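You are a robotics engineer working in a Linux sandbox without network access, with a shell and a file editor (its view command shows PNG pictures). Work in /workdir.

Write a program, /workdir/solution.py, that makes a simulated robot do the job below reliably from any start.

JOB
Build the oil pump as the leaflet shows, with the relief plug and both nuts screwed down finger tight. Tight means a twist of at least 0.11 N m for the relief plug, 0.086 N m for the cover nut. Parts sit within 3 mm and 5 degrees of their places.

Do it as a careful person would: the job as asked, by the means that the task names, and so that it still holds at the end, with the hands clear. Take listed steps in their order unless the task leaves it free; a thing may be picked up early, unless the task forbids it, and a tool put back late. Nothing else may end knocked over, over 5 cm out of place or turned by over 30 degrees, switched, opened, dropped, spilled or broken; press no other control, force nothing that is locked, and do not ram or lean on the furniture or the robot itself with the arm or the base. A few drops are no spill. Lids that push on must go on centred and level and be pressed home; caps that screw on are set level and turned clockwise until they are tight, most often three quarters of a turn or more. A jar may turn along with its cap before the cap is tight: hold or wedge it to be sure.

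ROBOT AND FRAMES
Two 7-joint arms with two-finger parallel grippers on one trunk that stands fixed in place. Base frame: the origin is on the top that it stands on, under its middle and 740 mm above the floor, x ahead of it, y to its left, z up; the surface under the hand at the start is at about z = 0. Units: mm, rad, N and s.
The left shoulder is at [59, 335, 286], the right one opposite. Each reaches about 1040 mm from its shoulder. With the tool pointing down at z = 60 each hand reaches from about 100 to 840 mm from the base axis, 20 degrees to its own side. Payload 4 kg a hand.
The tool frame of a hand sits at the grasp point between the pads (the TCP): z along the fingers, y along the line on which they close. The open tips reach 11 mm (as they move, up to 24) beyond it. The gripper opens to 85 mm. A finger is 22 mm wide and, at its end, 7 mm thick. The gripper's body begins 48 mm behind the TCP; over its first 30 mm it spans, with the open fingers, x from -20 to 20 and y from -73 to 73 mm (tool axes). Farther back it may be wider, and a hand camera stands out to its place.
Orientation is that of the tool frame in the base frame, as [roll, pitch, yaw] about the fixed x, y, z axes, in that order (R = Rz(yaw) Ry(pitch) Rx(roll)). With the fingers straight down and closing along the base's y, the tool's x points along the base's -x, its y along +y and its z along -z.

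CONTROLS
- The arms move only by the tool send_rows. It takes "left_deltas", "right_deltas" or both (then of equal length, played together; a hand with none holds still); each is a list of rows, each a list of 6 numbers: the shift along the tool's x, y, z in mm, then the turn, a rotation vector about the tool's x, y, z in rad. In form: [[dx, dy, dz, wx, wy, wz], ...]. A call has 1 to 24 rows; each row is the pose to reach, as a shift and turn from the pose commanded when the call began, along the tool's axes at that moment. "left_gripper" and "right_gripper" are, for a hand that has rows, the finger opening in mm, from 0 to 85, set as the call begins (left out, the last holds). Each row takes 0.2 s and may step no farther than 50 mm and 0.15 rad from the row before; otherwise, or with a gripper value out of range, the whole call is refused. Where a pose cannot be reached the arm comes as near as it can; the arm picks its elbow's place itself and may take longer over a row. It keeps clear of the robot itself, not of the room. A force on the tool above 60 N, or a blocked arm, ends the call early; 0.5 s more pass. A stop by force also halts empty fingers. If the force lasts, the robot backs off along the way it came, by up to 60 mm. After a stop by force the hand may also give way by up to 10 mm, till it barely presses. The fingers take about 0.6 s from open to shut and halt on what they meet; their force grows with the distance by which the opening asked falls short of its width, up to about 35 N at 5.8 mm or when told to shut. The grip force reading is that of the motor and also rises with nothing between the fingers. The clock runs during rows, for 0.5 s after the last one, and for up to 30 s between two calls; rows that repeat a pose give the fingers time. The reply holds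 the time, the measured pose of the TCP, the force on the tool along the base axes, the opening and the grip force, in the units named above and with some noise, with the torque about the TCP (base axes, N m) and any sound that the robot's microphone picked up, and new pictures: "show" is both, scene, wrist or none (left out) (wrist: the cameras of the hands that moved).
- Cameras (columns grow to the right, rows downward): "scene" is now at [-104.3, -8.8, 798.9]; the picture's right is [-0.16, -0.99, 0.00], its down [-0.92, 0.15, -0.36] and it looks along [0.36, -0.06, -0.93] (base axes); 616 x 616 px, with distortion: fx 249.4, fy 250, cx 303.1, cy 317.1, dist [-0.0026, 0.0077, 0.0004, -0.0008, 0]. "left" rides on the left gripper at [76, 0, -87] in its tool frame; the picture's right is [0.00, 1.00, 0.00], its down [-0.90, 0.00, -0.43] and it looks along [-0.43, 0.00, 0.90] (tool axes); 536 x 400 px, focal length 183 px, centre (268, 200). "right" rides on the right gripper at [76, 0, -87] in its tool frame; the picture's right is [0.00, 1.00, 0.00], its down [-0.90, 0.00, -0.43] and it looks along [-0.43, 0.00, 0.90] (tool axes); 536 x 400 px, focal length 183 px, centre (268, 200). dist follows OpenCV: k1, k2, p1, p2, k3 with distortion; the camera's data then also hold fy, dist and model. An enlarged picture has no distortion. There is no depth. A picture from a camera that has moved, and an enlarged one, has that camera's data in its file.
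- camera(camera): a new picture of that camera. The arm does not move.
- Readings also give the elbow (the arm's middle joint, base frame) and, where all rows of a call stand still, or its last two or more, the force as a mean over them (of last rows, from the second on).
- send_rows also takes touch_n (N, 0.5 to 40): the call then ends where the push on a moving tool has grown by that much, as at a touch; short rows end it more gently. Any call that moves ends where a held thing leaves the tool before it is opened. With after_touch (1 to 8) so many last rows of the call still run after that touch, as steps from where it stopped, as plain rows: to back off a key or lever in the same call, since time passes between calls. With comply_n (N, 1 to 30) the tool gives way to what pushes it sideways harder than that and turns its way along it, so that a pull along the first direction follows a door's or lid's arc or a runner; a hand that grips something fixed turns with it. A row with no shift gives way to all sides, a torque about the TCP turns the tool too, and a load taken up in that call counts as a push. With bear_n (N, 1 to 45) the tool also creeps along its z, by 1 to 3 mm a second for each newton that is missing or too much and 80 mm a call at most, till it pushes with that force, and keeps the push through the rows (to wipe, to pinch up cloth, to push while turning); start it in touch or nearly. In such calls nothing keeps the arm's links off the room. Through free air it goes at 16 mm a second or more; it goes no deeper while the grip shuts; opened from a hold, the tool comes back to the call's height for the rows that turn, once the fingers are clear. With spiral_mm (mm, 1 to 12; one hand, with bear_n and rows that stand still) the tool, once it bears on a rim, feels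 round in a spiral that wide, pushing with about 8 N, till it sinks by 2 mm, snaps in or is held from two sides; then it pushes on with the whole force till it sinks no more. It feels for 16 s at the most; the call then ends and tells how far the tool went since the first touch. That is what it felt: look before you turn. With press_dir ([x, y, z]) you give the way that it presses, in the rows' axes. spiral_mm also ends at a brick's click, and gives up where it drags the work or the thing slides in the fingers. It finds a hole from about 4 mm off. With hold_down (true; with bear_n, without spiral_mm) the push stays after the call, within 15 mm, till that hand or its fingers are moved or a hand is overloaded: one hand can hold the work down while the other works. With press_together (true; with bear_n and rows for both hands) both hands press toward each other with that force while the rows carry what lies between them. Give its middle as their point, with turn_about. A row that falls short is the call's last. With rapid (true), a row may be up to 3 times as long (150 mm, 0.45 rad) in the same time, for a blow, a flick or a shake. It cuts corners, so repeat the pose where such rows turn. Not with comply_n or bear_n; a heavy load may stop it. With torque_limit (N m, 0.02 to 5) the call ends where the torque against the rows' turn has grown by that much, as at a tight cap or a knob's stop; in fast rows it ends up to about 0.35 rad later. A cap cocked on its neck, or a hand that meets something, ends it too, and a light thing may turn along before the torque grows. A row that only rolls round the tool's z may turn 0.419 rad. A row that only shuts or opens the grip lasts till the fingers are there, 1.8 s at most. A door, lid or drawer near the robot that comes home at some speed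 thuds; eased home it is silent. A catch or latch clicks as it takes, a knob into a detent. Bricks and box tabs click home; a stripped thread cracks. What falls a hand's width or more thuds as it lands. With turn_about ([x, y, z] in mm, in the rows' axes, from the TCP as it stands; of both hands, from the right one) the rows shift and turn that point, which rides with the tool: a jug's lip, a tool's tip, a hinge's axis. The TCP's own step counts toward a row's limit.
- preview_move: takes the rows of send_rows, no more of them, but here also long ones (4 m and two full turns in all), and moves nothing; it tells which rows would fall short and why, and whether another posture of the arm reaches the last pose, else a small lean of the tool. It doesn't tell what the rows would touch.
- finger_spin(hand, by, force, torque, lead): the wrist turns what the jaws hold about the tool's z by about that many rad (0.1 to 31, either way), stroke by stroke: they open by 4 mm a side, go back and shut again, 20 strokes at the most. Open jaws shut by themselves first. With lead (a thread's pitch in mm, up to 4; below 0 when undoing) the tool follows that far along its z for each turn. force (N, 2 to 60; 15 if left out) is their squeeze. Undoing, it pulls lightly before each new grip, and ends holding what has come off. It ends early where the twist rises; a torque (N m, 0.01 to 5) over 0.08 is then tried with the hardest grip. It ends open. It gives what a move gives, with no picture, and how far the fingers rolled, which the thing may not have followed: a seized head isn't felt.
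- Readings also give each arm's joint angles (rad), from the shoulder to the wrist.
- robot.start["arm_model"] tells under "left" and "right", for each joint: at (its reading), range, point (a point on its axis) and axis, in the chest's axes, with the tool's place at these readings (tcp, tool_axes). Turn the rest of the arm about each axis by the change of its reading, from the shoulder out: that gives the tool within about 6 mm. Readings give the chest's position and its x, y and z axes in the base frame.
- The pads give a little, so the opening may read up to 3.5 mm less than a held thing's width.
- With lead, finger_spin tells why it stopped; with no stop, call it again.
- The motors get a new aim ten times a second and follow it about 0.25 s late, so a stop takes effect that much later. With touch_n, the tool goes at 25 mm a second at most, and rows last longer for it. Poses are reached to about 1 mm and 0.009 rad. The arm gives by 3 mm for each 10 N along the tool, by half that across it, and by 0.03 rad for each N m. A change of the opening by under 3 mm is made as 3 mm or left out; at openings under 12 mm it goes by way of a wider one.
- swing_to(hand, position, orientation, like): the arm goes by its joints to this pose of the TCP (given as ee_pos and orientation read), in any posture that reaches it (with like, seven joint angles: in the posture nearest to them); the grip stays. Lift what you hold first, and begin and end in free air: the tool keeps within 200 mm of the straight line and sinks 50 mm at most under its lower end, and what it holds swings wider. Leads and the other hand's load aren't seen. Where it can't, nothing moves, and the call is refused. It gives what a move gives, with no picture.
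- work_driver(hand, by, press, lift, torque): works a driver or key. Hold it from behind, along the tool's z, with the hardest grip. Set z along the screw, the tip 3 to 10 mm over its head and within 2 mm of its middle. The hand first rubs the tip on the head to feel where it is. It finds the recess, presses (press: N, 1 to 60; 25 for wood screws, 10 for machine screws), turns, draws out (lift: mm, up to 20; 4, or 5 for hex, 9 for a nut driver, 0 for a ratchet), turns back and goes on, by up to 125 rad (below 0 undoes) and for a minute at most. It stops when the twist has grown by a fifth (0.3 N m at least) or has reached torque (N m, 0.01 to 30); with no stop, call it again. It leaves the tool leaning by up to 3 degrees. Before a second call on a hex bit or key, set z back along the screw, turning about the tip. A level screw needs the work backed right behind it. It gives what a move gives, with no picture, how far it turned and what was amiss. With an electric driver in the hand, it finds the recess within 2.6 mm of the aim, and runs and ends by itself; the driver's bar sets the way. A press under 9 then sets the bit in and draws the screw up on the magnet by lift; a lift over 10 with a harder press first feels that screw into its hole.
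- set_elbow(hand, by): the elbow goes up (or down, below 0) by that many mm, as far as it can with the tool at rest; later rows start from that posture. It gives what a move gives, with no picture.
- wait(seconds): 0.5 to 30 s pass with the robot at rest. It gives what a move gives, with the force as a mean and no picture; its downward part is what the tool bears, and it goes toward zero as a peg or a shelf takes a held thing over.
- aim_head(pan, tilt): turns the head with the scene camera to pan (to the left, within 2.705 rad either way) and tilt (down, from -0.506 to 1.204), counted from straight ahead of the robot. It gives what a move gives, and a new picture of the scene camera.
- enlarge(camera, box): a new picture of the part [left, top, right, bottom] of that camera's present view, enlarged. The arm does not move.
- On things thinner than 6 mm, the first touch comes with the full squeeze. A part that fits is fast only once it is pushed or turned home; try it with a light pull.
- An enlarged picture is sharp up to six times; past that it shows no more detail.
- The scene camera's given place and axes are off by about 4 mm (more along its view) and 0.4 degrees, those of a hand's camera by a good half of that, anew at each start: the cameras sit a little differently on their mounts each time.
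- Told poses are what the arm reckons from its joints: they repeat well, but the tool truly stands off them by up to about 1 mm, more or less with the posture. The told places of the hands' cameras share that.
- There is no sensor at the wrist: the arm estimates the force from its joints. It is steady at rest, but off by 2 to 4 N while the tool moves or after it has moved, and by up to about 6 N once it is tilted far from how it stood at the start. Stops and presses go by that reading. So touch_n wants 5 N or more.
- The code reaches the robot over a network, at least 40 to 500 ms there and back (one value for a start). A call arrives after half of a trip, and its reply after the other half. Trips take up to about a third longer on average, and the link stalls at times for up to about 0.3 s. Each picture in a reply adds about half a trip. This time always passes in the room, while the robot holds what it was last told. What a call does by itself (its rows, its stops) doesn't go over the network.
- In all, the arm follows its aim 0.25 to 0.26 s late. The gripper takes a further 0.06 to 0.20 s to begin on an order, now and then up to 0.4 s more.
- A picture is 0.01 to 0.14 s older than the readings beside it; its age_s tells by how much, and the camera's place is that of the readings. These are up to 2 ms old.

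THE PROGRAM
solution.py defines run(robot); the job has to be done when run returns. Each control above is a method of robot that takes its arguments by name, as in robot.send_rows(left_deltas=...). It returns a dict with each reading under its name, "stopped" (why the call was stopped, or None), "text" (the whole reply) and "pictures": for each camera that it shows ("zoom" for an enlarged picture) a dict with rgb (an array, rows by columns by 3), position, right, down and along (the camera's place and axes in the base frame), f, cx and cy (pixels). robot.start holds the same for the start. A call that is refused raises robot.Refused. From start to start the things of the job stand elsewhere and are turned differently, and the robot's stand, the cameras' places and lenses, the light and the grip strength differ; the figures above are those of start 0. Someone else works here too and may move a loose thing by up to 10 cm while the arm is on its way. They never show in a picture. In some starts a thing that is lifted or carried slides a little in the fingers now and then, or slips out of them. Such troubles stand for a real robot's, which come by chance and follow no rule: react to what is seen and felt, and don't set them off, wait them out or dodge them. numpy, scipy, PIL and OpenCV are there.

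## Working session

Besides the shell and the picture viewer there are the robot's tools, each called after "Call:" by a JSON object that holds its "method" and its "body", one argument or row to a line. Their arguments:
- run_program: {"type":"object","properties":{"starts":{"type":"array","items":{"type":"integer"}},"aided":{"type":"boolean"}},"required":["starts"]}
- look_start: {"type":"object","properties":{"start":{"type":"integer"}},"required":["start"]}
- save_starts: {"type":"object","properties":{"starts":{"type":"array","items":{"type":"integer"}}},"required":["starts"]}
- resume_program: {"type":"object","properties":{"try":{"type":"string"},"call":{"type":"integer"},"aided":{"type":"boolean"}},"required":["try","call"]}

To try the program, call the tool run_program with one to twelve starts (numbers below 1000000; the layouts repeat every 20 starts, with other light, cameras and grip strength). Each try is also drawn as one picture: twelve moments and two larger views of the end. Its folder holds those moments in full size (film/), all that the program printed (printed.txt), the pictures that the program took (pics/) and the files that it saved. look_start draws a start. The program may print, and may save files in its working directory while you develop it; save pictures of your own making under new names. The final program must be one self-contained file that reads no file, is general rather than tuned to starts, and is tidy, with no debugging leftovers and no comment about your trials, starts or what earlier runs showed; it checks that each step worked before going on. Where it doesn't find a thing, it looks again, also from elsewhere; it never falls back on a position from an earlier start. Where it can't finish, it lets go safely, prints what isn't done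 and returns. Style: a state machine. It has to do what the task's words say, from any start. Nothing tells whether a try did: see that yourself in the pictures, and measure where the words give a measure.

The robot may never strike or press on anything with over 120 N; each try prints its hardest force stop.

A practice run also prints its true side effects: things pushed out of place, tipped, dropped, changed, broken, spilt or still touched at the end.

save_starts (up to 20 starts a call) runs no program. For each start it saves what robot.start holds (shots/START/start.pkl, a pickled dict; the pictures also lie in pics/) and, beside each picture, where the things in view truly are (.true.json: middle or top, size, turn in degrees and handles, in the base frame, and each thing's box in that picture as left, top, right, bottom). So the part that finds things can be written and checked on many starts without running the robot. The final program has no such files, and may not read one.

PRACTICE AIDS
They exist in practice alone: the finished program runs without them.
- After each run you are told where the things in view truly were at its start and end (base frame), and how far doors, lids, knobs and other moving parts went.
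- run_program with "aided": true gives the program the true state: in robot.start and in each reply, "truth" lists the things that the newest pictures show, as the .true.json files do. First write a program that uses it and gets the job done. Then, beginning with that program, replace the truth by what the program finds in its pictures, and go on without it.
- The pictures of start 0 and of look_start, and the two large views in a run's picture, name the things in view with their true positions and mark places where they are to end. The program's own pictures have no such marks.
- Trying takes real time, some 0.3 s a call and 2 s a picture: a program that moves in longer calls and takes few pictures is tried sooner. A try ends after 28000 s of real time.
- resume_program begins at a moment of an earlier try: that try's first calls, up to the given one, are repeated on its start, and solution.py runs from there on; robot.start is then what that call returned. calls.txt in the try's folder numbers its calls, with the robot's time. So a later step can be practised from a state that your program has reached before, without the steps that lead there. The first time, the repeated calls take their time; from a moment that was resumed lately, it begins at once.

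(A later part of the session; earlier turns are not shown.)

```bash
cd /workdir && cat src/30_view.py src/35_fit.py src/40_find.py src/42_parts.py
```

```text
# ----------------------------------------------------------------------------- pictures

def camera_pose(picture):
    u, _, v = np.linalg.svd(np.c_[picture["right"], picture["down"], picture["along"]])
    return pose(picture["position"], u @ v)


def disc(radius):
    size = 2 * max(int(round(radius)), 0) + 1
    return cv2.getStructuringElement(cv2.MORPH_ELLIPSE, (size, size))


def grown(mask, radius):
    """A mask grown by so many pixels, or shrunk if that is below 0."""
    change = cv2.dilate if radius > 0 else cv2.erode
    return change(mask.astype(np.uint8), disc(abs(radius))) > 0


class Camera:
    """What is known of a camera: the error of its told place, and the bench's colour as it sees it."""

    def __init__(self, robot, name):
        self.robot, self.name = robot, name
        self.lens = robot.start["pictures"][name]
        self.correction = np.eye(4)
        self.bench_tint = np.zeros(2)

    def learn_bench(self, view, points):
        """Takes the commonest tint at some points as the bench's."""
        tints = view.tint[view.index(view.project(points[view.shows(points)]))]
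        tints = tints[::len(tints) // 1000 + 1]
        likeness = np.exp(-0.5 * np.sum((tints[:, None] - tints) ** 2, axis=2) / 0.06 ** 2)
        self.bench_tint = np.average(tints, axis=0, weights=likeness[likeness.sum(1).argmax()])

    def enlarge(self, place, point, radius, in_front=()):
        """A view of a ball from the camera's present place, enlarged six times at the most."""
        local = apply(inverse(place), point)
        size = np.array(self.lens["rgb"].shape[1::-1])
        centre = local[:2] / local[2] * self.lens["f"] + [self.lens["cx"], self.lens["cy"]]
        share = 2 * radius * self.lens["f"] * np.linalg.norm(local) / local[2] ** 2 / size[1]
        half = size * np.clip(share, 1 / 6, 0.98) / 2
        centre = np.clip(centre, half, size - half)
        box = [int(v) for v in np.rint(np.r_[centre - half, centre + half])]
        return View(self.robot.enlarge(camera=self.name, box=box)["pictures"]["zoom"], self, in_front)


class View:
    """A picture without distortion. in_front are point sets whose hulls are the robot itself."""

    def __init__(self, picture, camera, in_front=()):
        self.picture, self.camera, self.told = picture, camera, camera_pose(picture)
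        self.rgb = np.ascontiguousarray(picture["rgb"])
        self.smooth = cv2.GaussianBlur(self.rgb.astype(np.float32), (0, 0), 0.9)
        self.f, self.centre = picture["f"], np.array([picture["cx"], picture["cy"]]) - 0.5
        self.size = np.array(self.rgb.shape[1::-1])
        self.clear = ~self.cover(in_front)
        self.clear[[0, 1, -2, -1]] = self.clear[:, [0, 1, -2, -1]] = False

    def of_mask(self, mask):
        """The same view with nothing in it but a mask."""
        view = View(dict(self.picture, rgb=np.dstack([mask * np.uint8(160)] * 3)), self.camera)
        view.clear = self.clear
        return view

    @property
    def pose(self):
        return self.told @ self.camera.correction

    @property
    def eye(self):
        return self.pose[:3, 3]

    def project(self, points):
        place = self.pose
        local = (np.asarray(points, float) - place[:3, 3]) @ place[:3, :3]
        return local[..., :2] / np.maximum(local[..., 2:], 1.0) * self.f + self.centre

    def pixel_size(self, point):
        return max(float((point - self.eye) @ self.pose[:3, 2]), 1.0) / self.f

    def ray(self, pixels):
        local = (np.asarray(pixels, float) - self.centre) / self.f
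        return unit(local @ self.pose[:3, :2].T + self.pose[:3, 2])

    def on_level(self, pixels, z):
        ray = self.ray(pixels)
        return self.eye + ray * (z - self.eye[2]) / np.minimum(ray[..., 2:], -1e-3)

    def index(self, pixels):
        """The rows and columns of pixels; those outside come to lie on the border."""
        cells = np.clip(np.rint(pixels), 0, self.size - 1).astype(int)
        return cells[..., 1], cells[..., 0]

    def shows(self, points):
        return self.clear[self.index(self.project(points))]

    def cover(self, pieces):
        """The mask of the hulls of some point sets."""
        mask = np.zeros(self.rgb.shape[:2], np.uint8)
        for points in pieces:
            points = points[(points - self.eye) @ self.pose[:3, 2] > 10]
            if len(points) > 2:
                hull = cv2.convexHull(np.rint(self.project(points) * 4).astype(np.int32))
                cv2.fillConvexPoly(mask, hull, 1, shift=2)
        return mask > 0

    @cached_property
    def tint(self):
        """The logarithms of red and of blue over green."""
        light = np.log(self.smooth + 8)
        return light[..., [0, 2]] - light[..., 1:2]

    @cached_property
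    def colours(self):
        """Masks of the colours that matter, judged against the bench's own."""
        red, blue = np.moveaxis(self.tint - self.camera.bench_tint, 2, 0)
        yellow, cool = -blue - 1.45 * red, (blue - red) / 2
        light = self.smooth.max(2) / np.percentile(self.smooth.max(2)[::4, ::4], 60)
        masks = {"red": (red > 0.33) & (blue > -0.25),
                 "blue": (cool > 0.35) & (light > 0.25),
                 "brass": ((yellow > 0.19) & (blue < -0.03) | (blue < -0.4)) & (red < 0.4) & (light > 0.3)}
        plain = ~np.any(list(masks.values()), axis=0)
        masks["grey"] = plain & ((cool > 0.115) | (light < 0.33))
        masks["bench"] = plain & ~masks["grey"]
        return {name: mask & self.clear for name, mask in masks.items()}

    @cached_property
    def edge_distances(self):
        """For each of eight directions, every pixel's distance from an edge that runs that way."""
        dx, dy = (cv2.Sobel(self.smooth, cv2.CV_32F, i, 1 - i) for i in (1, 0))
        edges = (cv2.Canny(dx.astype(np.int16), dy.astype(np.int16), 18, 40, L2gradient=True) > 0) & self.clear
        across = 0.5 * np.arctan2(2 * np.sum(dx * dy, axis=2), np.sum(dx * dx - dy * dy, axis=2))
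        return np.array([cv2.distanceTransform(
            (~(edges & (abs(wrap(across - k * np.pi / 8, np.pi)) < 0.36))).astype(np.uint8), cv2.DIST_L2, 3)
            for k in range(8)])

    def nearest_edges(self, pixels, normals, reach):
        """The way along each normal to the best edge within reach, in pixels, and that edge's weight."""
        steps = np.arange(-reach - 1, reach + 1.01, 0.5)
        grid = (pixels[:, None] + normals[:, None] * steps[:, None]).astype(np.float32)
        profile = cv2.remap(self.smooth, grid[..., 0], grid[..., 1], cv2.INTER_LINEAR, borderMode=cv2.BORDER_REPLICATE)
        slope, steps = np.linalg.norm(profile[:, 2:] - profile[:, :-2], axis=2), steps[1:-1]
        peak = (slope[:, 1:-1] >= slope[:, 2:]) & (slope[:, 1:-1] >= slope[:, :-2])
        merit = np.minimum(slope[:, 1:-1], 40) * peak * np.exp(-1.1 * (steps[1:-1] / reach) ** 2)
        best, each = merit.argmax(1) + 1, np.arange(len(pixels))
        before, top, after = (slope[each, best + k] for k in (-1, 0, 1))
        offset = steps[best] + 0.25 * (before - after) / np.minimum(before - 2 * top + after, -1e-3)
        found = merit.max(1) > 0
        return np.where(found, offset, 0.0), found * np.clip((top - 3) / 12, 0, 1)


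# ----------------------------------------------------------------------------- fitting shapes to edges

FREE = (6, 6, 6, 0.3, 0.3, 0.3)  # how far a pose may be off: along and about three axes
FLAT = (10, 10, 0.01, 1e-4, 1e-4, 0.2)
FIXED = (0.01, 0.01, 0.01, 1e-4, 1e-4, 1e-4)


def seen_edges(body, view, others):
    points, along = body.edges(view.eye, others)
    shown = view.shows(points)
    return points[shown], along[shown]


def edge_normals(view, points, along):
    pixels = view.project(points)
    return pixels, unit(view.project(points + 0.1 * along) - pixels) @ [[0, 1], [-1, 0]]


def edge_misses(view, points, along, reach):
    """For each edge point: the direction across the line of sight, how far along it the picture has the edge,
    and the weight of that."""
    pixels, normals = edge_normals(view, points, along)
    across = unit(np.cross(points - view.eye, along))
    gain = np.sum((view.project(points + 0.01 * across) - pixels) * normals, axis=1) / 0.01
    offset, weight = view.nearest_edges(pixels, normals, max(1.5, reach / view.pixel_size(points.mean(0))))
    return across, offset / np.where(abs(gain) > 1e-3, gain, 1.0), weight


def fit(body, views, reaches, doubt=FREE, others=(), frame=None, camera_doubt=None):
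    """The body moved so that its edges lie on those in the views, looked for within each reach in turn.

    doubt holds it near its first pose, in the axes of frame. With camera_doubt, the correction of the
    views' camera is adjusted as well.
    """
    frame = pose(body.middle) if frame is None else frame
    edges = [(view, *seen_edges(body, view, others)) for view in views]
    edges = [entry for entry in edges if len(entry[1]) > 8]
    camera = views[0].camera
    stiffness = 1 / np.r_[doubt, camera_doubt or FIXED] ** 2
    state = np.zeros(12)
    if camera_doubt:
        state[6:] = np.r_[camera.correction[:3, 3], rotvec(camera.correction[:3, :3])]
    motion = np.eye(4)
    for reach in reaches if edges else ():
        rows, misses, weights = [], [], []
        for view, points, along in edges:
            points, along = apply(motion, points), along @ motion[:3, :3].T
            across, miss, weight = edge_misses(view, points, along, reach)
            axes, lens = frame[:3, :3], view.pose[:3, :3] * bool(camera_doubt)
            rows.append(np.c_[across @ axes, np.cross(points - apply(motion, frame[:3, 3]), across) @ axes,
                              -across @ lens, -np.cross(points - view.eye, across) @ lens])
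            misses.append(miss)
            weights.append(weight / (len(weight) + 40) * 8 / (0.1 + 0.2 * view.pixel_size(body.middle)) ** 2)
        rows, misses, weights = map(np.concatenate, (rows, misses, weights))
        step = np.zeros(12)
        for _ in range(5):
            weighed = rows.T * weights / (1 + ((misses - rows @ step) / (0.3 * reach)) ** 2)
            step = np.linalg.solve(weighed @ rows + np.diag(stiffness), weighed @ misses - stiffness * state)
        state += step
        motion = frame @ pose(state[:3], rot(state[3:6])) @ inverse(frame)
        if camera_doubt:
            camera.correction = pose(state[6:9], rot(state[9:]))
    return body.at(motion @ body.pose)


def confirmed(body, views, others=()):
    """For each visible edge point of a body, how well the views confirm it: from 0 to 1."""
    hits = [np.zeros(10)]
    for view in views:
        points, along = seen_edges(body, view, others)
        if len(points):
            size = view.pixel_size(body.middle)
            _, miss, weight = edge_misses(view, points, along, 2.5 * size + 0.3)
            hits.append(weight * np.exp(-0.5 * (miss / (0.2 + 0.8 * size)) ** 2))
    return np.concatenate(hits)


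def support(body, views, others=()):
    return float(confirmed(body, views, others).mean())


def refined(body, views, reaches, doubt=FREE, others=(), frame=None):
    """A fit in two passes, since the edges that show change as the body moves."""
    return fit(fit(body, views, reaches[:2], doubt, others, frame), views, reaches[1:], doubt, others, frame)


def lattice(half, step):
    """Offsets on a grid about the origin."""
    axes = [np.arange(-(h // step), h // step + 1) * step for h in half]
    return np.stack(np.meshgrid(*axes, indexing="ij"), -1).reshape(-1, 3)


def resting(shape, rotation, point):
    """A shape turned by a rotation, with its middle over a point and its lowest corner level with that."""
    return Body(shape, pose(point - np.r_[(rotation @ shape.middle)[:2], (shape.corners @ rotation[2]).min()], rotation))


def search(shape, rotations, point, offsets, views, slack, others=(), keep=4, colour=None):
    """The likeliest bodies among some rotations and resting places round a point, judged by nearby edges."""
    nearness = []
    for view in views:
        near = np.exp(-0.5 * (view.edge_distances * np.float32(view.pixel_size(point) / slack)) ** 2)
        if colour:
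            near *= np.where(grown(view.colours[colour], 3 / view.pixel_size(point)), 1, 0.5).astype(np.float32)
        nearness.append(near)
    found = []
    for rotation in rotations:
        body, total, count = resting(shape, rotation, point), np.zeros(len(offsets)), 10
        for view, near in zip(views, nearness):
            points, along = body.edges(view.eye, others)
            some = slice(None, None, len(points) // 70 + 1)
            points, along = points[some], along[some]
            normals = edge_normals(view, points, along)[1]
            direction = np.rint(np.arctan2(normals[:, 1], normals[:, 0]) * 8 / np.pi).astype(int) % 8
            total += near[(direction, *view.index(view.project(points + offsets[:, None])))].sum(1)
            count += len(points)
        found.append((total.max() / count, body.at(shifted(body.pose, offsets[total.argmax()]))))
    return [body for _, body in sorted(found, key=lambda entry: -entry[0])[:keep]]


def yaws(count, period=TURN):
    return [rot(UP * period * k / count) for k in range(count)]


# ----------------------------------------------------------------------------- finding the big things

def blobs(view, mask, level_z, least, most):
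    """The regions of a mask whose hulls cover least to most mm2 at a level, as (middle, area, mask)."""
    count, labels, stats, _ = cv2.connectedComponentsWithStats(mask.astype(np.uint8))
    for k in range(1, count):
        if stats[k, cv2.CC_STAT_AREA] < 8:
            continue
        region = labels == k
        corners = view.on_level(cv2.convexHull(cv2.findNonZero(region.astype(np.uint8)))[:, 0], level_z)
        moments = cv2.moments(corners[:, :2].astype(np.float32))
        if least <= moments["m00"] <= most:
            middle = np.array([moments["m10"] / moments["m00"], moments["m01"] / moments["m00"], level_z])
            yield middle, moments["m00"], region


def best_fit(bodies, views, reaches, doubt, others=(), frame=None):
    """The best supported of some bodies after fitting each, as (support, body)."""
    fitted = [refined(body, views, reaches, doubt, others, frame) for body in bodies]
    return max(((support(body, views, others), body) for body in fitted), key=lambda entry: entry[0], default=(0, None))


def find_pump(view):
    """The pump, by its blue plate."""
    blue = grown(grown(view.colours["blue"], 4), -4)
    guesses = []
    for middle, _, _ in blobs(view, blue, PLATE_TOP, 8000, 45000):
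        if 0 < middle[0] < 800 and abs(middle[1]) < 800:
            guesses += search(PUMP, yaws(60), middle * [1, 1, 0], lattice((36, 36, 0), 4), [view], 3.5)
    return best_fit(guesses, [view], (8, 5, 4, 3), FLAT)


def find_leaflet(view, pump):
    """The leaflet, which faces the pump, by its outline against the bench."""
    bench = grown(grown(view.colours["bench"], -3), 3)
    outline = view.of_mask(bench)
    outline.clear = view.clear & view.cover([apply(pump.pose, rectangle(700, 480) @ np.eye(2, 3))])
    facing = [pump.pose[:3, :3] @ rot(UP * turn) @ LEAFLET_UP for turn in np.arange(-1.0, 1.01, 0.05)]
    guesses = []
    for block in lattice((480, 480, 0), 240):
        middle = pump.middle * [1, 1, 0] + block
        if middle[0] > 0:
            guesses += search(LEAFLET, facing, middle, lattice((120, 120, 0), 12), [outline], 7.0, keep=2)
    papery = [body for body in guesses if spread(body.middle, pump.middle) > 150
              and np.mean(view.colours["grey"][view.cover(body.pieces())]) > 0.8]
    return best_fit(papery, [outline], (16, 10, 6, 4), (20, 20, 0.01, 1e-4, 1e-4, 0.2))


def find_holders(views, near, others):
    """The red holders within reach of a point."""
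    holders = []
    spots = [(area, middle) for view in views
             for middle, area, _ in blobs(view, view.colours["red"], 10.0, 4000, 26000) if spread(middle, near) < 480]
    for _, middle in sorted(spots, key=lambda spot: -spot[0]):
        if any(spread(middle, holder.middle) < 90 for holder in holders):
            continue
        view = max(views, key=lambda view: view.shows(middle + lattice((100, 100, 0), 20)).sum())
        guesses = [guess for shape in (RELIEF_HOLDER, GEAR_HOLDER)
                   for guess in search(shape, yaws(90), middle * [1, 1, 0], lattice((48, 48, 0), 4),
                                       [view], 3.0, others, keep=4)]
        quality, holder = best_fit(guesses, [view], (6, 4, 2, 1.5), FLAT, others)
        if quality > 0.3:
            holders.append(holder)
    return holders


# ----------------------------------------------------------------------------- finding the parts

# Parts that look alike from afar, with the area that they cover and the height of its middle.
LOOKALIKES = (((PLUNGER, PLUG, NUT), 250, 12), ((DRIVE, IDLER), 1400, 25), ((SPRING,), 350, 15), ((COVER,), 7500, 8))
CLOSE = (3, 2, 1.2, 0.8, 0.6)  # the reaches of a fit in close views


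@dataclass(eq=False)
class Spot:
    """A place where one of some kinds of part may be, within reach of its middle."""
    kinds: tuple
    middle: np.ndarray
    merit: float
    reach: float = 20.0


def spots_in(view, bench, wanted):
    """The patches in a view that no known thing accounts for and that may be parts of the wanted kinds."""
    size = view.pixel_size(view.on_level(view.size / 2, 0))

    def area_of(pieces, margin):
        return grown(view.cover(pieces), margin / size)

    plate, metal = area_of(bench.pump.pieces()[:1], 3), area_of(bench.pump.pieces()[1:], 2)
    bodies = bench.parts + bench.seated + bench.robot + [bench.leaflet]
    known = area_of([piece for body in bodies if body for piece in body.pieces()], 3)
    plain = view.colours["bench"] | view.colours["red"] | plate | metal | known | ~view.clear
    for kinds, usual, height in LOOKALIKES:
        if not set(kinds) & set(wanted):
            continue
        colour = kinds[0].colour
        mask = view.colours[colour] & ~known & {"brass": True, "grey": ~metal, "blue": ~plate & ~metal}[colour]
        thin = np.sqrt(usual) / (9 if colour == "grey" else 12) / size
        mask = grown(grown(grown(grown(mask, 1.5 / size), -1.5 / size), -thin), thin)
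        for middle, area, region in blobs(view, mask, height, usual / 8, usual * 3.5):
            around = grown(region, 16 / size) & ~grown(region, 8 / size)
            merit = (plain[around].mean() ** 3 * min(1.0, area / usual) ** 0.5
                     * np.exp(-(spread(middle, bench.pump.middle) / 560) ** 4))
            if merit > 0.1 and middle[0] > -20:
                yield Spot(kinds, middle, merit, 20.0 if area > 0.6 * usual else 12 + np.sqrt(usual) / 2)


def attitudes(kind, tilts):
    """The rotations of a part with its axis at some tilts from the vertical."""
    rotations = []
    for tilt in tilts:
        if tilt == 0 or tilt == np.pi and not kind.two_ended:
            turns = yaws(int(kind.period * kind.radius / 5) + 3, kind.period) if kind.period else [np.eye(3)]
            rotations += [turn @ rot([0, tilt, 0]) for turn in turns]
        elif kind is not COVER and (tilt < 1.7 or not kind.two_ended):
            spins = yaws(int(kind.period / 0.3), kind.period) if kind.period else [np.eye(3)]
            rotations += [turn @ rot([0, tilt, 0]) @ spin for turn in yaws(12 if tilt < 0.5 else 24) for spin in spins]
    return rotations


def colour_share(part, views, others):
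    """The share of the part's outline in the views that has its colour."""
    shares = []
    for view in views:
        points = seen_edges(part, view, others)[0]
        coloured = grown(view.colours[part.shape.colour], 2 / view.pixel_size(part.middle))
        shares.extend(coloured[view.index(view.project(points))])
    return float(np.mean(shares or [0]))


def recognise(spot, views, bench):
    """The part that the views show at a spot, or None. Of several that fit, the one with the most edge confirmed."""
    others = bench.near(spot.middle, spot.reach + 60)
    levels = [0.0, 11.0] + [BODY_TOP + 4] * (spread(spot.middle, bench.pump.middle) < 80)
    found = []
    for tilts in ((0, 0.38, 1.66, np.pi), (0.8, 1.25, 2.1, 2.7)):
        for kind, tilt in itertools.product(spot.kinds, tilts):
            flat = lattice((spot.reach, spot.reach, 0), 2 if kind.radius < 40 else 3)
            offsets = np.concatenate([flat + UP * z for z in levels])
            for guess in search(kind, attitudes(kind, [tilt]), spot.middle * [1, 1, 0], offsets, views, 1.5, keep=3,
                                colour=kind.colour):
                part = refined(guess, views, CLOSE, FREE, others)
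                hits = confirmed(part, views, others)
                if hits.mean() > 0.47 and part.lowest > -4 and colour_share(part, views, others) > 0.3:
                    found.append((np.sum(hits - 0.4) * kind.gap, hits.mean(), part))
        if found and max(found, key=lambda entry: entry[0])[1] > 0.55:
            break
    return settled(max(found, key=lambda entry: entry[0])[2]) if found else None


def settled(part):
    """The part as it must rest, if it nearly does: level, or on the level of what it stands on."""
    kind, middle, rotation = part.shape, part.middle, part.pose[:3, :3]
    if kind.two_ended and part.axis[2] < 0:
        rotation = rotation @ rot([np.pi, 0, 0])
    if abs(rotation[2, 2]) > 0.995:
        rotation = rot(swing(rotation[:, 2], UP * np.sign(rotation[2, 2]))) @ rotation
    elif not kind.period:
        rotation = rot(UP * heading(rotation[:, 2])) @ rot([0, angle_between(rotation[:, 2], UP), 0])
    part = part.at(pose(middle - rotation @ kind.middle, rotation))
    drop = min((part.lowest - z for z in (0.0, HOLDER_TOP, PLATE_TOP)), key=abs)
    return part.at(shifted(part.pose, -UP * drop)) if abs(drop) < 1.0 or part.lowest < 3 else part
```

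```bash
cd /workdir && cat src/45_gripper.py src/48_bench.py src/50_hand.py
```

```text
# ----------------------------------------------------------------------------- the gripper's shape

PAD_HALF, PAD_LENGTH = 11.0, 37.5
CAMERA_AT = (76, 0, -87)
UPPER_ARM, FOREARM, WRIST_BACK = 420.8, 314.4, 310.0


def tip_reach(opening):
    """How far the finger tips reach beyond the TCP at an opening."""
    return np.sqrt(57.5 ** 2 - (opening / 2 - 5.7) ** 2) - 33.0


def box_skin(spans, step):
    axes = [np.linspace(a, b, int(abs(b - a) / step) + 2) for a, b in spans]
    grid = np.stack(np.meshgrid(*axes, indexing="ij"), -1)
    skin = np.ones(grid.shape[:3], bool)
    skin[1:-1, 1:-1, 1:-1] = False
    return grid[skin]


def tube_skin(a, b, radius, step):
    side = unit(np.cross(b - a, [0.31, 0.93, 0.17]))
    ring = regular(int(TURN * radius / step) + 4) @ [side, np.cross(unit(b - a), side)] * radius
    return (np.linspace(a, b, int(np.linalg.norm(b - a) / step) + 2)[:, None] + ring).reshape(-1, 3)


@lru_cache(maxsize=None)
def gripper_pieces(opening):
    """The convex pieces of a hand in its tool frame, each as points on its skin and the gap that they need."""
    half, tip = opening / 2, tip_reach(opening)
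    finger = [(PAD_HALF, (0, 7), (-PAD_LENGTH, 0), 2.5, 0.0), (9, (7, 13), (-PAD_LENGTH, -4.5), 3.5, 0.0),
              (19, (0, 14), (-58, -38), 6, 1.0), (14, (13, 21), (-45, -30), 6, 1.0), (14, (14, 32), (-60, -41), 6, 1.0)]
    pieces = [(box_skin([(-x, x), side * (half + np.array(y)), tip + np.array(z)], step), gap)
              for side in (-1, 1) for x, y, z, step, gap in finger]
    return pieces + [(box_skin([(-20, 20), (-66, 66), (-78, min(tip - 57, -40))], 10), 3.0),
                     (box_skin([(40, 95), (-25, 25), (-113, -75)], 12), 5.0),
                     (box_skin([(-60, -37), (-25, 25), (-115, -75)], 12), 5.0),
                     (tube_skin(-75 * UP, -125 * UP, 41, 12), 5.0),
                     (tube_skin(-125 * UP, -185 * UP, 58, 20), 8.0),
                     (tube_skin(-185 * UP, -360 * UP, 50, 25), 10.0)]


@lru_cache(maxsize=None)
def gripper_skin(opening):
    pieces = gripper_pieces(opening)
    return np.concatenate([p for p, _ in pieces]), np.concatenate([np.full(len(p), gap) for p, gap in pieces])


# ----------------------------------------------------------------------------- what is on the bench

TALLEST = 245.0  # no unknown thing on the bench is taken to be taller than this
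CELL = 5.0
COLUMN = Shape([cylinder(50, 0, 340)], gap=20.0)
POST = Shape([cylinder(53, 0, 25), Prism(rectangle(38, 26), [(0, 1), (330, 1)])], gap=20.0)


class Bench:
    """The things that have been found, and a map of where the bare bench has been seen."""

    def __init__(self, shoulders):
        self.robot = [Body(POST, np.eye(4))] + [Body(COLUMN, pose(s * [1, 1, 0])) for s in shoulders]
        self.pump = self.leaflet = None
        self.holders, self.parts, self.seated = [], [], []
        self.cells = (lattice((700, 1000, 0), CELL) + [400, 0, 0]).reshape(281, 401, 3)
        self.bare = np.zeros(self.cells.shape[:2], bool)
        self.unknown = ~self.bare

    def things(self, without=None):
        bodies = (self.pump, self.leaflet, *self.holders, *self.parts, *self.seated)
        return [body for body in bodies if body and body is not without]

    def near(self, point, reach, without=None):
        return [body for body in self.things(without) if spread(body.middle, point) < body.shape.radius + reach]

    def accounts_for(self, point):
        """Whether a known part lies at a place."""
        return any(part.distance(np.r_[point[:2], part.lowest + 4][None])[0] < 4 for part in self.parts)

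    def index(self, points):
        cells = np.clip(np.rint((points - self.cells[0, 0])[..., :2] / CELL), 0, np.array(self.bare.shape) - 1)
        return cells[..., 0].astype(int), cells[..., 1].astype(int)

    def take_in(self, view):
        """Updates the maps from a view. Unknown are big patches that are neither bare nor a known thing."""
        pixels = view.index(view.project(self.cells))
        shown = view.clear[pixels] & (np.linalg.norm(self.cells - view.eye, axis=2) < 1.9 * view.eye[2])
        self.bare[shown] = view.colours["bench"][pixels][shown]
        low = [piece for body in self.things(self.leaflet) for piece in body.pieces()]
        if self.leaflet:
            low.append(self.leaflet.pieces()[0] * [1, 1, 0])
        self.unknown &= ~(self.bare | grown(view.cover(low)[pixels] & shown, 3))
        _, labels, stats, _ = cv2.connectedComponentsWithStats(grown(grown(self.unknown, -3), 3).astype(np.uint8))
        self.unknown &= (labels > 0) & (stats[labels, cv2.CC_STAT_AREA] * CELL ** 2 > 11000)

    def distances(self, points, without=None, far=40.0):
        """Each point's distance from the bench top and from anything known, as far as it is under far."""
        least = np.minimum(points[:, 2], far)
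        for body in self.things(without) + self.robot:
            doubt = 5.0 if body is self.leaflet or body in self.robot else 0.0
            near = np.sum((points - body.middle) ** 2, axis=1) < (body.shape.radius + far) ** 2
            if near.any():
                least[near] = np.minimum(least[near], body.distance(points[near], far) - doubt)
        return least

    def room(self, points, gaps, without=None):
        """The least free distance round some points, less the gaps that they need."""
        return float((self.distances(points, without) - gaps).min())

    def free_places(self, part):
        """Bare places near the pump where a part can be put down, as (cost, place)."""
        _, labels, stats, _ = cv2.connectedComponentsWithStats((~self.bare).astype(np.uint8))
        own = np.linalg.norm(self.cells - part.middle * [1, 1, 0], axis=2) < part.shape.radius + 25
        taken = (labels > 0) & (stats[labels, cv2.CC_STAT_AREA] > 3) & ~own
        clear = cv2.distanceTransform((~taken).astype(np.uint8), cv2.DIST_L2, 5) * CELL
        for place, room in zip(self.cells[::8, ::8].reshape(-1, 3), clear[::8, ::8].ravel()):
            if room > part.shape.radius + 20 and spread(place, self.pump.middle) < 420 and place[0] > 170:
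                room = min(room, *[body.distance(place[None] + 5 * UP, 120)[0] for body in self.things(part)])
                if room > part.shape.radius + 20:
                    yield 60 / (room - part.shape.radius) + spread(place, self.pump.middle) / 400, place

    def hidden(self, points, eye, without=None):
        """Which points lie behind something known."""
        return np.any([body.hides(points, eye) for body in self.things(without) + self.robot], axis=0)

    def risk(self, points):
        """The share of some points that lie where an unknown thing may stand."""
        return float(np.mean(self.unknown[self.index(points)] & (points[:, 2] < TALLEST)))


# ----------------------------------------------------------------------------- arms

SPAN = (256.0, 708.0)  # the distances from shoulder to wrist that the elbow allows
TOUCH = 6.0  # the push that counts as a touch
BEARING = 10.0  # the push that a part is set into its seat with
GIVE = 0.3  # how far the arm gives under a push, in mm for each N
OVER_PARTS = 108.0  # the height at which an empty hand passes over any part


class Trouble(Exception):
    """Something did not go as planned."""


def downward(yaw):
    """The tool's axes with the fingers down and the camera on the side that yaw points to."""
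    return np.c_[level(yaw), -level(yaw + np.pi / 2), -UP]


def between(A, B, count, extra_roll=0.0):
    """Poses from A to B, without A: a straight line, the shortest lean and a roll about the tool's z."""
    lean = swing(A[:3, 2], B[:3, 2])
    roll = heading((rot(lean) @ A[:3, :3]).T @ B[:3, 0]) + extra_roll
    return [pose(A[:3, 3] + s * (B[:3, 3] - A[:3, 3]), rot(s * lean) @ A[:3, :3] @ rot(UP * s * roll))
            for s in np.arange(1, count + 1) / count]


def apart(A, B):
    """How long the way between two poses is, with a radian counted as 150 mm."""
    turn = np.arccos(np.clip((np.sum(A[:3, :3] * B[:3, :3]) - 1) / 2, -1, 1))
    return float(np.linalg.norm(A[:3, 3] - B[:3, 3]) + 150 * turn)


class Hand:
    """One arm with its gripper and camera. It keeps track of the pose that it was last told."""

    def __init__(self, robot, side):
        self.robot, self.side = robot, side
        self.outward = 1 if side == "left" else -1
        self.bias = np.zeros(3)  # how far its readings are off, against those of the hand that was calibrated first
        self.read(robot.start)
        self.aim, self.opening = self.at, 85.0
        self.camera = Camera(robot, side)
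        self.mount = pose(CAMERA_AT, self.at[:3, :3].T @ camera_pose(self.camera.lens)[:3, :3])
        self.calibrated = False
        self.load = None  # what it holds, as a body in the tool's frame
        model = robot.start["arm_model"][side]
        self.shoulder = np.array(robot.start["chest position"]) + model["point"][1]
        self.roll_sign = np.sign(np.array(model["axis"][6]) @ self.at[:3, 2])
        self.roll_zero = self.joints[6] + self.roll_sign * heading(np.array(model["axis"][5]) @ self.at[:3, :3])
        self.parking = pose([220, self.outward * 560, 430], downward(-self.outward * 0.9))

    def read(self, reply):
        self.reply = reply
        self.at = pose(reply[f"{self.side}_ee_pos"] - self.bias,
                       Rotation.from_euler("xyz", reply[f"{self.side}_orientation"]).as_matrix())
        self.width = reply[f"{self.side}_width"]
        self.joints = np.array(reply[f"{self.side}_joint angles"])
        self.elbow = np.array(reply[f"{self.side}_elbow"])

    @property
    def holding(self):
        return self.load is not None and self.width > 5

    @property
    def held(self):
        """The load in the base frame."""
        return self.load.at(self.at @ self.load.pose)

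    def posture(self, T):
        """With the elbow up: the distance from shoulder to wrist, and the wrist's swivel, bend and roll."""
        wrist = T[:3, 3] - WRIST_BACK * T[:3, 2]
        span = np.linalg.norm(wrist - self.shoulder)
        line = (wrist - self.shoulder) / span
        along = (span ** 2 + UPPER_ARM ** 2 - FOREARM ** 2) / (2 * span)
        rise = np.sqrt(max(UPPER_ARM ** 2 - along ** 2, 1.0))
        forearm = (span - along) * line - rise * unit(UP - line * line[2])
        hinge = cross(forearm, T[:3, 2])
        roll = wrap(self.roll_zero - self.roll_sign * heading(hinge @ T[:3, :3]))
        return span, angle_between(hinge, cross(UP, line)), angle_between(forearm, T[:3, 2]), roll

    def strain(self, T, any_roll=False):
        """0 for an easy pose, 1 at the limit of the arm's reach or of a joint."""
        span, swivel, bend, roll = self.posture(T)
        aside = spread(T[:3, 3] - WRIST_BACK * T[:3, 2], self.shoulder)
        return max(0.0, 1 - (span - SPAN[0]) / 60, 1 - (SPAN[1] - span) / 60, 1 - (aside - 130) / 60,
                   1 - (2.0 - swivel) / 0.6, 1 - (bend - 0.16) / 0.2, 1 - (1.97 - bend) / 0.2,
                   0.0 if any_roll else 1 - (2.92 - abs(roll)) / 0.3)

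    def skin(self, T, opening=None):
        """Points on the hand and its load at a pose, with the gaps that they need."""
        points, gaps = gripper_skin(round(self.opening if opening is None else opening))
        if self.load:
            held = apply(self.load.pose, self.load.shape.points[::3])
            points, gaps = np.concatenate([points, held]), np.r_[gaps, np.zeros(len(held))]
        return apply(T, points), gaps

    def outline(self):
        """The convex pieces of the whole arm, where it is now."""
        wrist = self.at[:3, 3] - WRIST_BACK * self.at[:3, 2]
        joints = [self.shoulder * [1, 1, 0], self.shoulder, self.elbow, wrist]
        return ([tube_skin(a - 30 * unit(b - a), b + 30 * unit(b - a), 54, 30) for a, b in zip(joints, joints[1:])]
                + [apply(self.at, points) for points, _ in gripper_pieces(round(self.width))])

    def path(self, A, B, stride=45.0):
        """The poses of the rows from A to B, rolling the way round that the wrist allows."""
        rolls = np.unwrap([self.posture(T)[3] for T in [A] + between(A, B, 4)])
        if A is self.aim:
            rolls += TURN * np.round((self.joints[6] - rolls[0]) / TURN)
        extra = -self.roll_sign * TURN * np.round(rolls[-1] / TURN) if abs(rolls[-1]) > np.pi else 0.0
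        turn = 20 * np.linalg.norm(rotvec(A[:3, :3].T @ between(A, B, 20, extra)[0][:3, :3]))
        return between(A, B, int(max(np.linalg.norm(B[:3, 3] - A[:3, 3]) / stride, turn / 0.135)) + 1, extra)

    def rows(self, poses):
        rows, turn = [], np.zeros(3)
        for step in inverse(self.aim) @ np.array(poses):
            short = rotvec(step[:3, :3])
            turn = min((short, short - TURN * unit(short)), key=lambda v: np.linalg.norm(v - turn))
            rows.append([float(v) for v in np.r_[step[:3, 3], turn]])
        return rows

    def send(self, poses, opening=None, **options):
        """One call. Returns why it ended early, or None."""
        options[f"{self.side}_deltas"] = self.rows(poses)
        if opening is not None:
            options[f"{self.side}_gripper"] = self.opening = float(np.clip(opening, 0, 85))
        self.read(self.robot.send_rows(**options))
        ended = self.reply["stopped"] or next((key for key in self.reply if "out of reach" in key), None)
        self.aim = self.at if ended or "bear_n" in options else poses[-1]
        return ended

    def follow(self, poses, opening=None, rest=0, **options):
        """Goes through some poses, and rests for some rows. Returns why it ended early, or None."""
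        poses = list(poses) + [poses[-1]] * rest
        size = int(np.ceil(len(poses) / np.ceil(len(poses) / 22)))
        for first in range(0, len(poses), size):
            ended = self.send(poses[first:first + size], opening, **options)
            if ended:
                return ended
        if rest and apart(self.aim, self.at) > 2.0:
            self.aim = self.at
        return None

    def move(self, T, stride=45.0, **options):
        return self.follow(self.path(self.aim, T, stride), **options)

    def bring(self, T, stride, **options):
        """Moves the load to a pose, but stops at a touch."""
        return self.move(T @ inverse(self.load.pose), stride, rest=2, touch_n=TOUCH, **options)

    def press(self, poses, **options):
        """Goes through some poses while it bears downward, and then eases off."""
        self.send(poses, bear_n=BEARING, press_dir=[float(v) for v in -self.aim[2, :3]], **options)
        self.send([shifted(self.aim, UP * GIVE * BEARING)])
        self.aim = self.at

    def spin(self, by, lead, torque):
        """Turns the load about the tool's axis. True if that ended at the torque."""
        self.read(self.robot.finger_spin(hand=self.side, by=by, lead=lead, torque=torque))
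        self.aim, self.opening = self.at, self.width
        return "twist" in (self.reply["stopped"] or "")

    def set_fingers(self, opening):
        return self.send([self.aim], opening)

    def reaches(self, poses):
        """Whether the arm can go through these poses from where it is."""
        some = [poses[int(k)] for k in np.linspace(0, len(poses) - 1, min(len(poses), 24))]
        return "fall short" not in self.robot.preview_move(**{f"{self.side}_deltas": self.rows(some)})["text"]

    def swing_to(self, T):
        """Goes to a pose by the joints, ending with the elbow up."""
        wrist = T[:3, 3] - WRIST_BACK * T[:3, 2]
        _, _, bend, roll = self.posture(T)
        like = [-self.outward * heading(wrist - self.shoulder), -0.1, 0.0, 1.5, 0.0, float(bend), float(roll)]
        angles = Rotation.from_matrix(T[:3, :3]).as_euler("xyz").tolist()
        self.read(self.robot.swing_to(hand=self.side, position=T[:3, 3].tolist(), orientation=angles, like=like))
        self.aim = self.at

    def look(self, point, radius):
        fingers = [apply(self.at, points) for points, _ in gripper_pieces(round(self.width))[:11]]
        view = self.camera.enlarge(self.at @ self.mount, point, radius, fingers)
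        view.told[:3, 3] = apply(self.at, self.mount[:3, 3])
        return view


# ----------------------------------------------------------------------------- ways through the air

def routes(hand, bench, goal, opening, margin=12.0):
    """Ways to a pose, the shortest first: up, across (maybe by way of an easy pose), and down."""
    start = hand.aim
    opening = max(opening, hand.opening)
    ends = [hand.skin(T, opening) for T in (start, goal)]
    strain = max(1.0, hand.strain(start) + 0.05)
    floor = 0.0 if hand.load else min(OVER_PARTS, max(points[:, 2].min() for points, _ in ends) - 1)
    stride = 32.0 if hand.load else 45.0
    legs = {}

    def leg(A, B, upright):
        """The poses of one straight leg and its risk; no poses if it can't be used."""
        if (id(A), id(B)) not in legs:
            poses, risk = [] if A is B else hand.path(A, B, stride), 0.0
            if any(hand.strain(T) > strain for T in poses):
                poses = None
            for T in [] if upright or not poses else between(A, poses[0], 1) + [
                    P for a, b in zip(poses, poses[1:]) for P in between(a, b, 2)] + [A]:
                points, gaps = hand.skin(T, opening)
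                risk = max(risk, bench.risk(points))
                if points[:, 2].min() < floor or bench.room(points, gaps) < margin:
                    poses = None
                    break
            legs[id(A), id(B)] = poses, risk
        return legs[id(A), id(B)]

    rises, falls = ([T] + [shifted(T, UP * z) for z in (25, 50, 80, 120, 180, 250, 330)] for T in (start, goal))
    toward = heading(bench.pump.middle - hand.shoulder)
    hubs = [None] + [pose(hand.shoulder * [1, 1, 0] + 420 * level(toward + turn) + UP * z, downward(toward + turn))
                     for z in (170, 270, 370) for turn in (0, hand.outward * 0.7, hand.outward * 1.5)]
    ways = [[start, a] + [hub] * (hub is not None) + [b, goal] for a in rises for b in falls for hub in hubs]
    ways.sort(key=lambda way: sum(map(apart, way, way[1:])))
    for allowed in (max(bench.risk(points) for points, _ in ends), 1.0):
        for way in ways:
            poses = []
            for k in (0, len(way) - 2, *range(1, len(way) - 2)):
                part, risk = leg(way[k], way[k + 1], k in (0, len(way) - 2))
                if part is None or risk > allowed:
                    break
                poses.append((k, part + part[-1:]))
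            else:
                yield [T for _, part in sorted(poses, key=lambda entry: entry[0]) for T in part] or [goal]


def travel(hand, bench, goal, opening=None, then=()):
    """Takes a hand to a pose. False if there is no way there, or on through the poses of then."""
    opening = hand.opening if opening is None else opening
    for poses in itertools.islice(routes(hand, bench, goal, opening), 0, 12, 5):
        if hand.reaches(poses + list(then)):
            ended = hand.follow(poses, opening if opening < hand.opening else None, rest=3)
            if ended:
                raise Trouble(f"the {hand.side} hand was stopped on its way: {ended}")
            if opening > hand.opening:
                hand.set_fingers(opening)
            return True
    return False


def ball(point):
    """Points round a place, over the bench top."""
    return point + lattice((8, 8, 8), 8) + UP * max(0.0, 9 - point[2])


def viewpoints(hand, bench, points, earlier=(), distance=135.0, without=None, slant=0.45):
    """Poses from which a hand's camera sees some points well and from another side than earlier, the best first."""
    point = points.mean(0)
    leans = [np.zeros(3)] + [size * level(k * TURN / 6) for size in (0.35, 0.7) for k in range(6)]
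    sides = [unit(view.eye - point) for view in earlier]
    options = []
    aheads = (-45, 0, 50) if slant else (50, CAMERA_AT[0])
    for lean, yaw, ahead, farther in itertools.product(leans, np.arange(12) * TURN / 12, aheads, (0, 60, 150)):
        axes = rot(lean) @ downward(yaw)
        T = pose(point - axes @ [ahead, 0, distance + farther], axes)
        side = unit(apply(T, hand.mount[:3, 3]) - point)
        sameness = sum(max(0.0, 0.65 - angle_between(side, other)) for other in sides)
        cost = (5 * sameness + 1.5 * abs(angle_between(side, UP) - slant) + 1.2 * np.linalg.norm(lean) + farther / 150
                + apart(hand.aim, T) / 900)
        options.append((cost, T))

    def judge(T):
        skin, gaps = hand.skin(T, 85)
        if hand.strain(T) >= 1 or skin[:, 2].min() < OVER_PARTS or bench.room(skin, gaps) < 14:
            return None
        hidden = bench.hidden(points, apply(T, hand.mount[:3, 3]), without)
        return 0.5 * hand.strain(T) + 4 * hidden.mean() + 12 * bench.risk(skin), T

    return cheapest_first(options, judge, 200)
```

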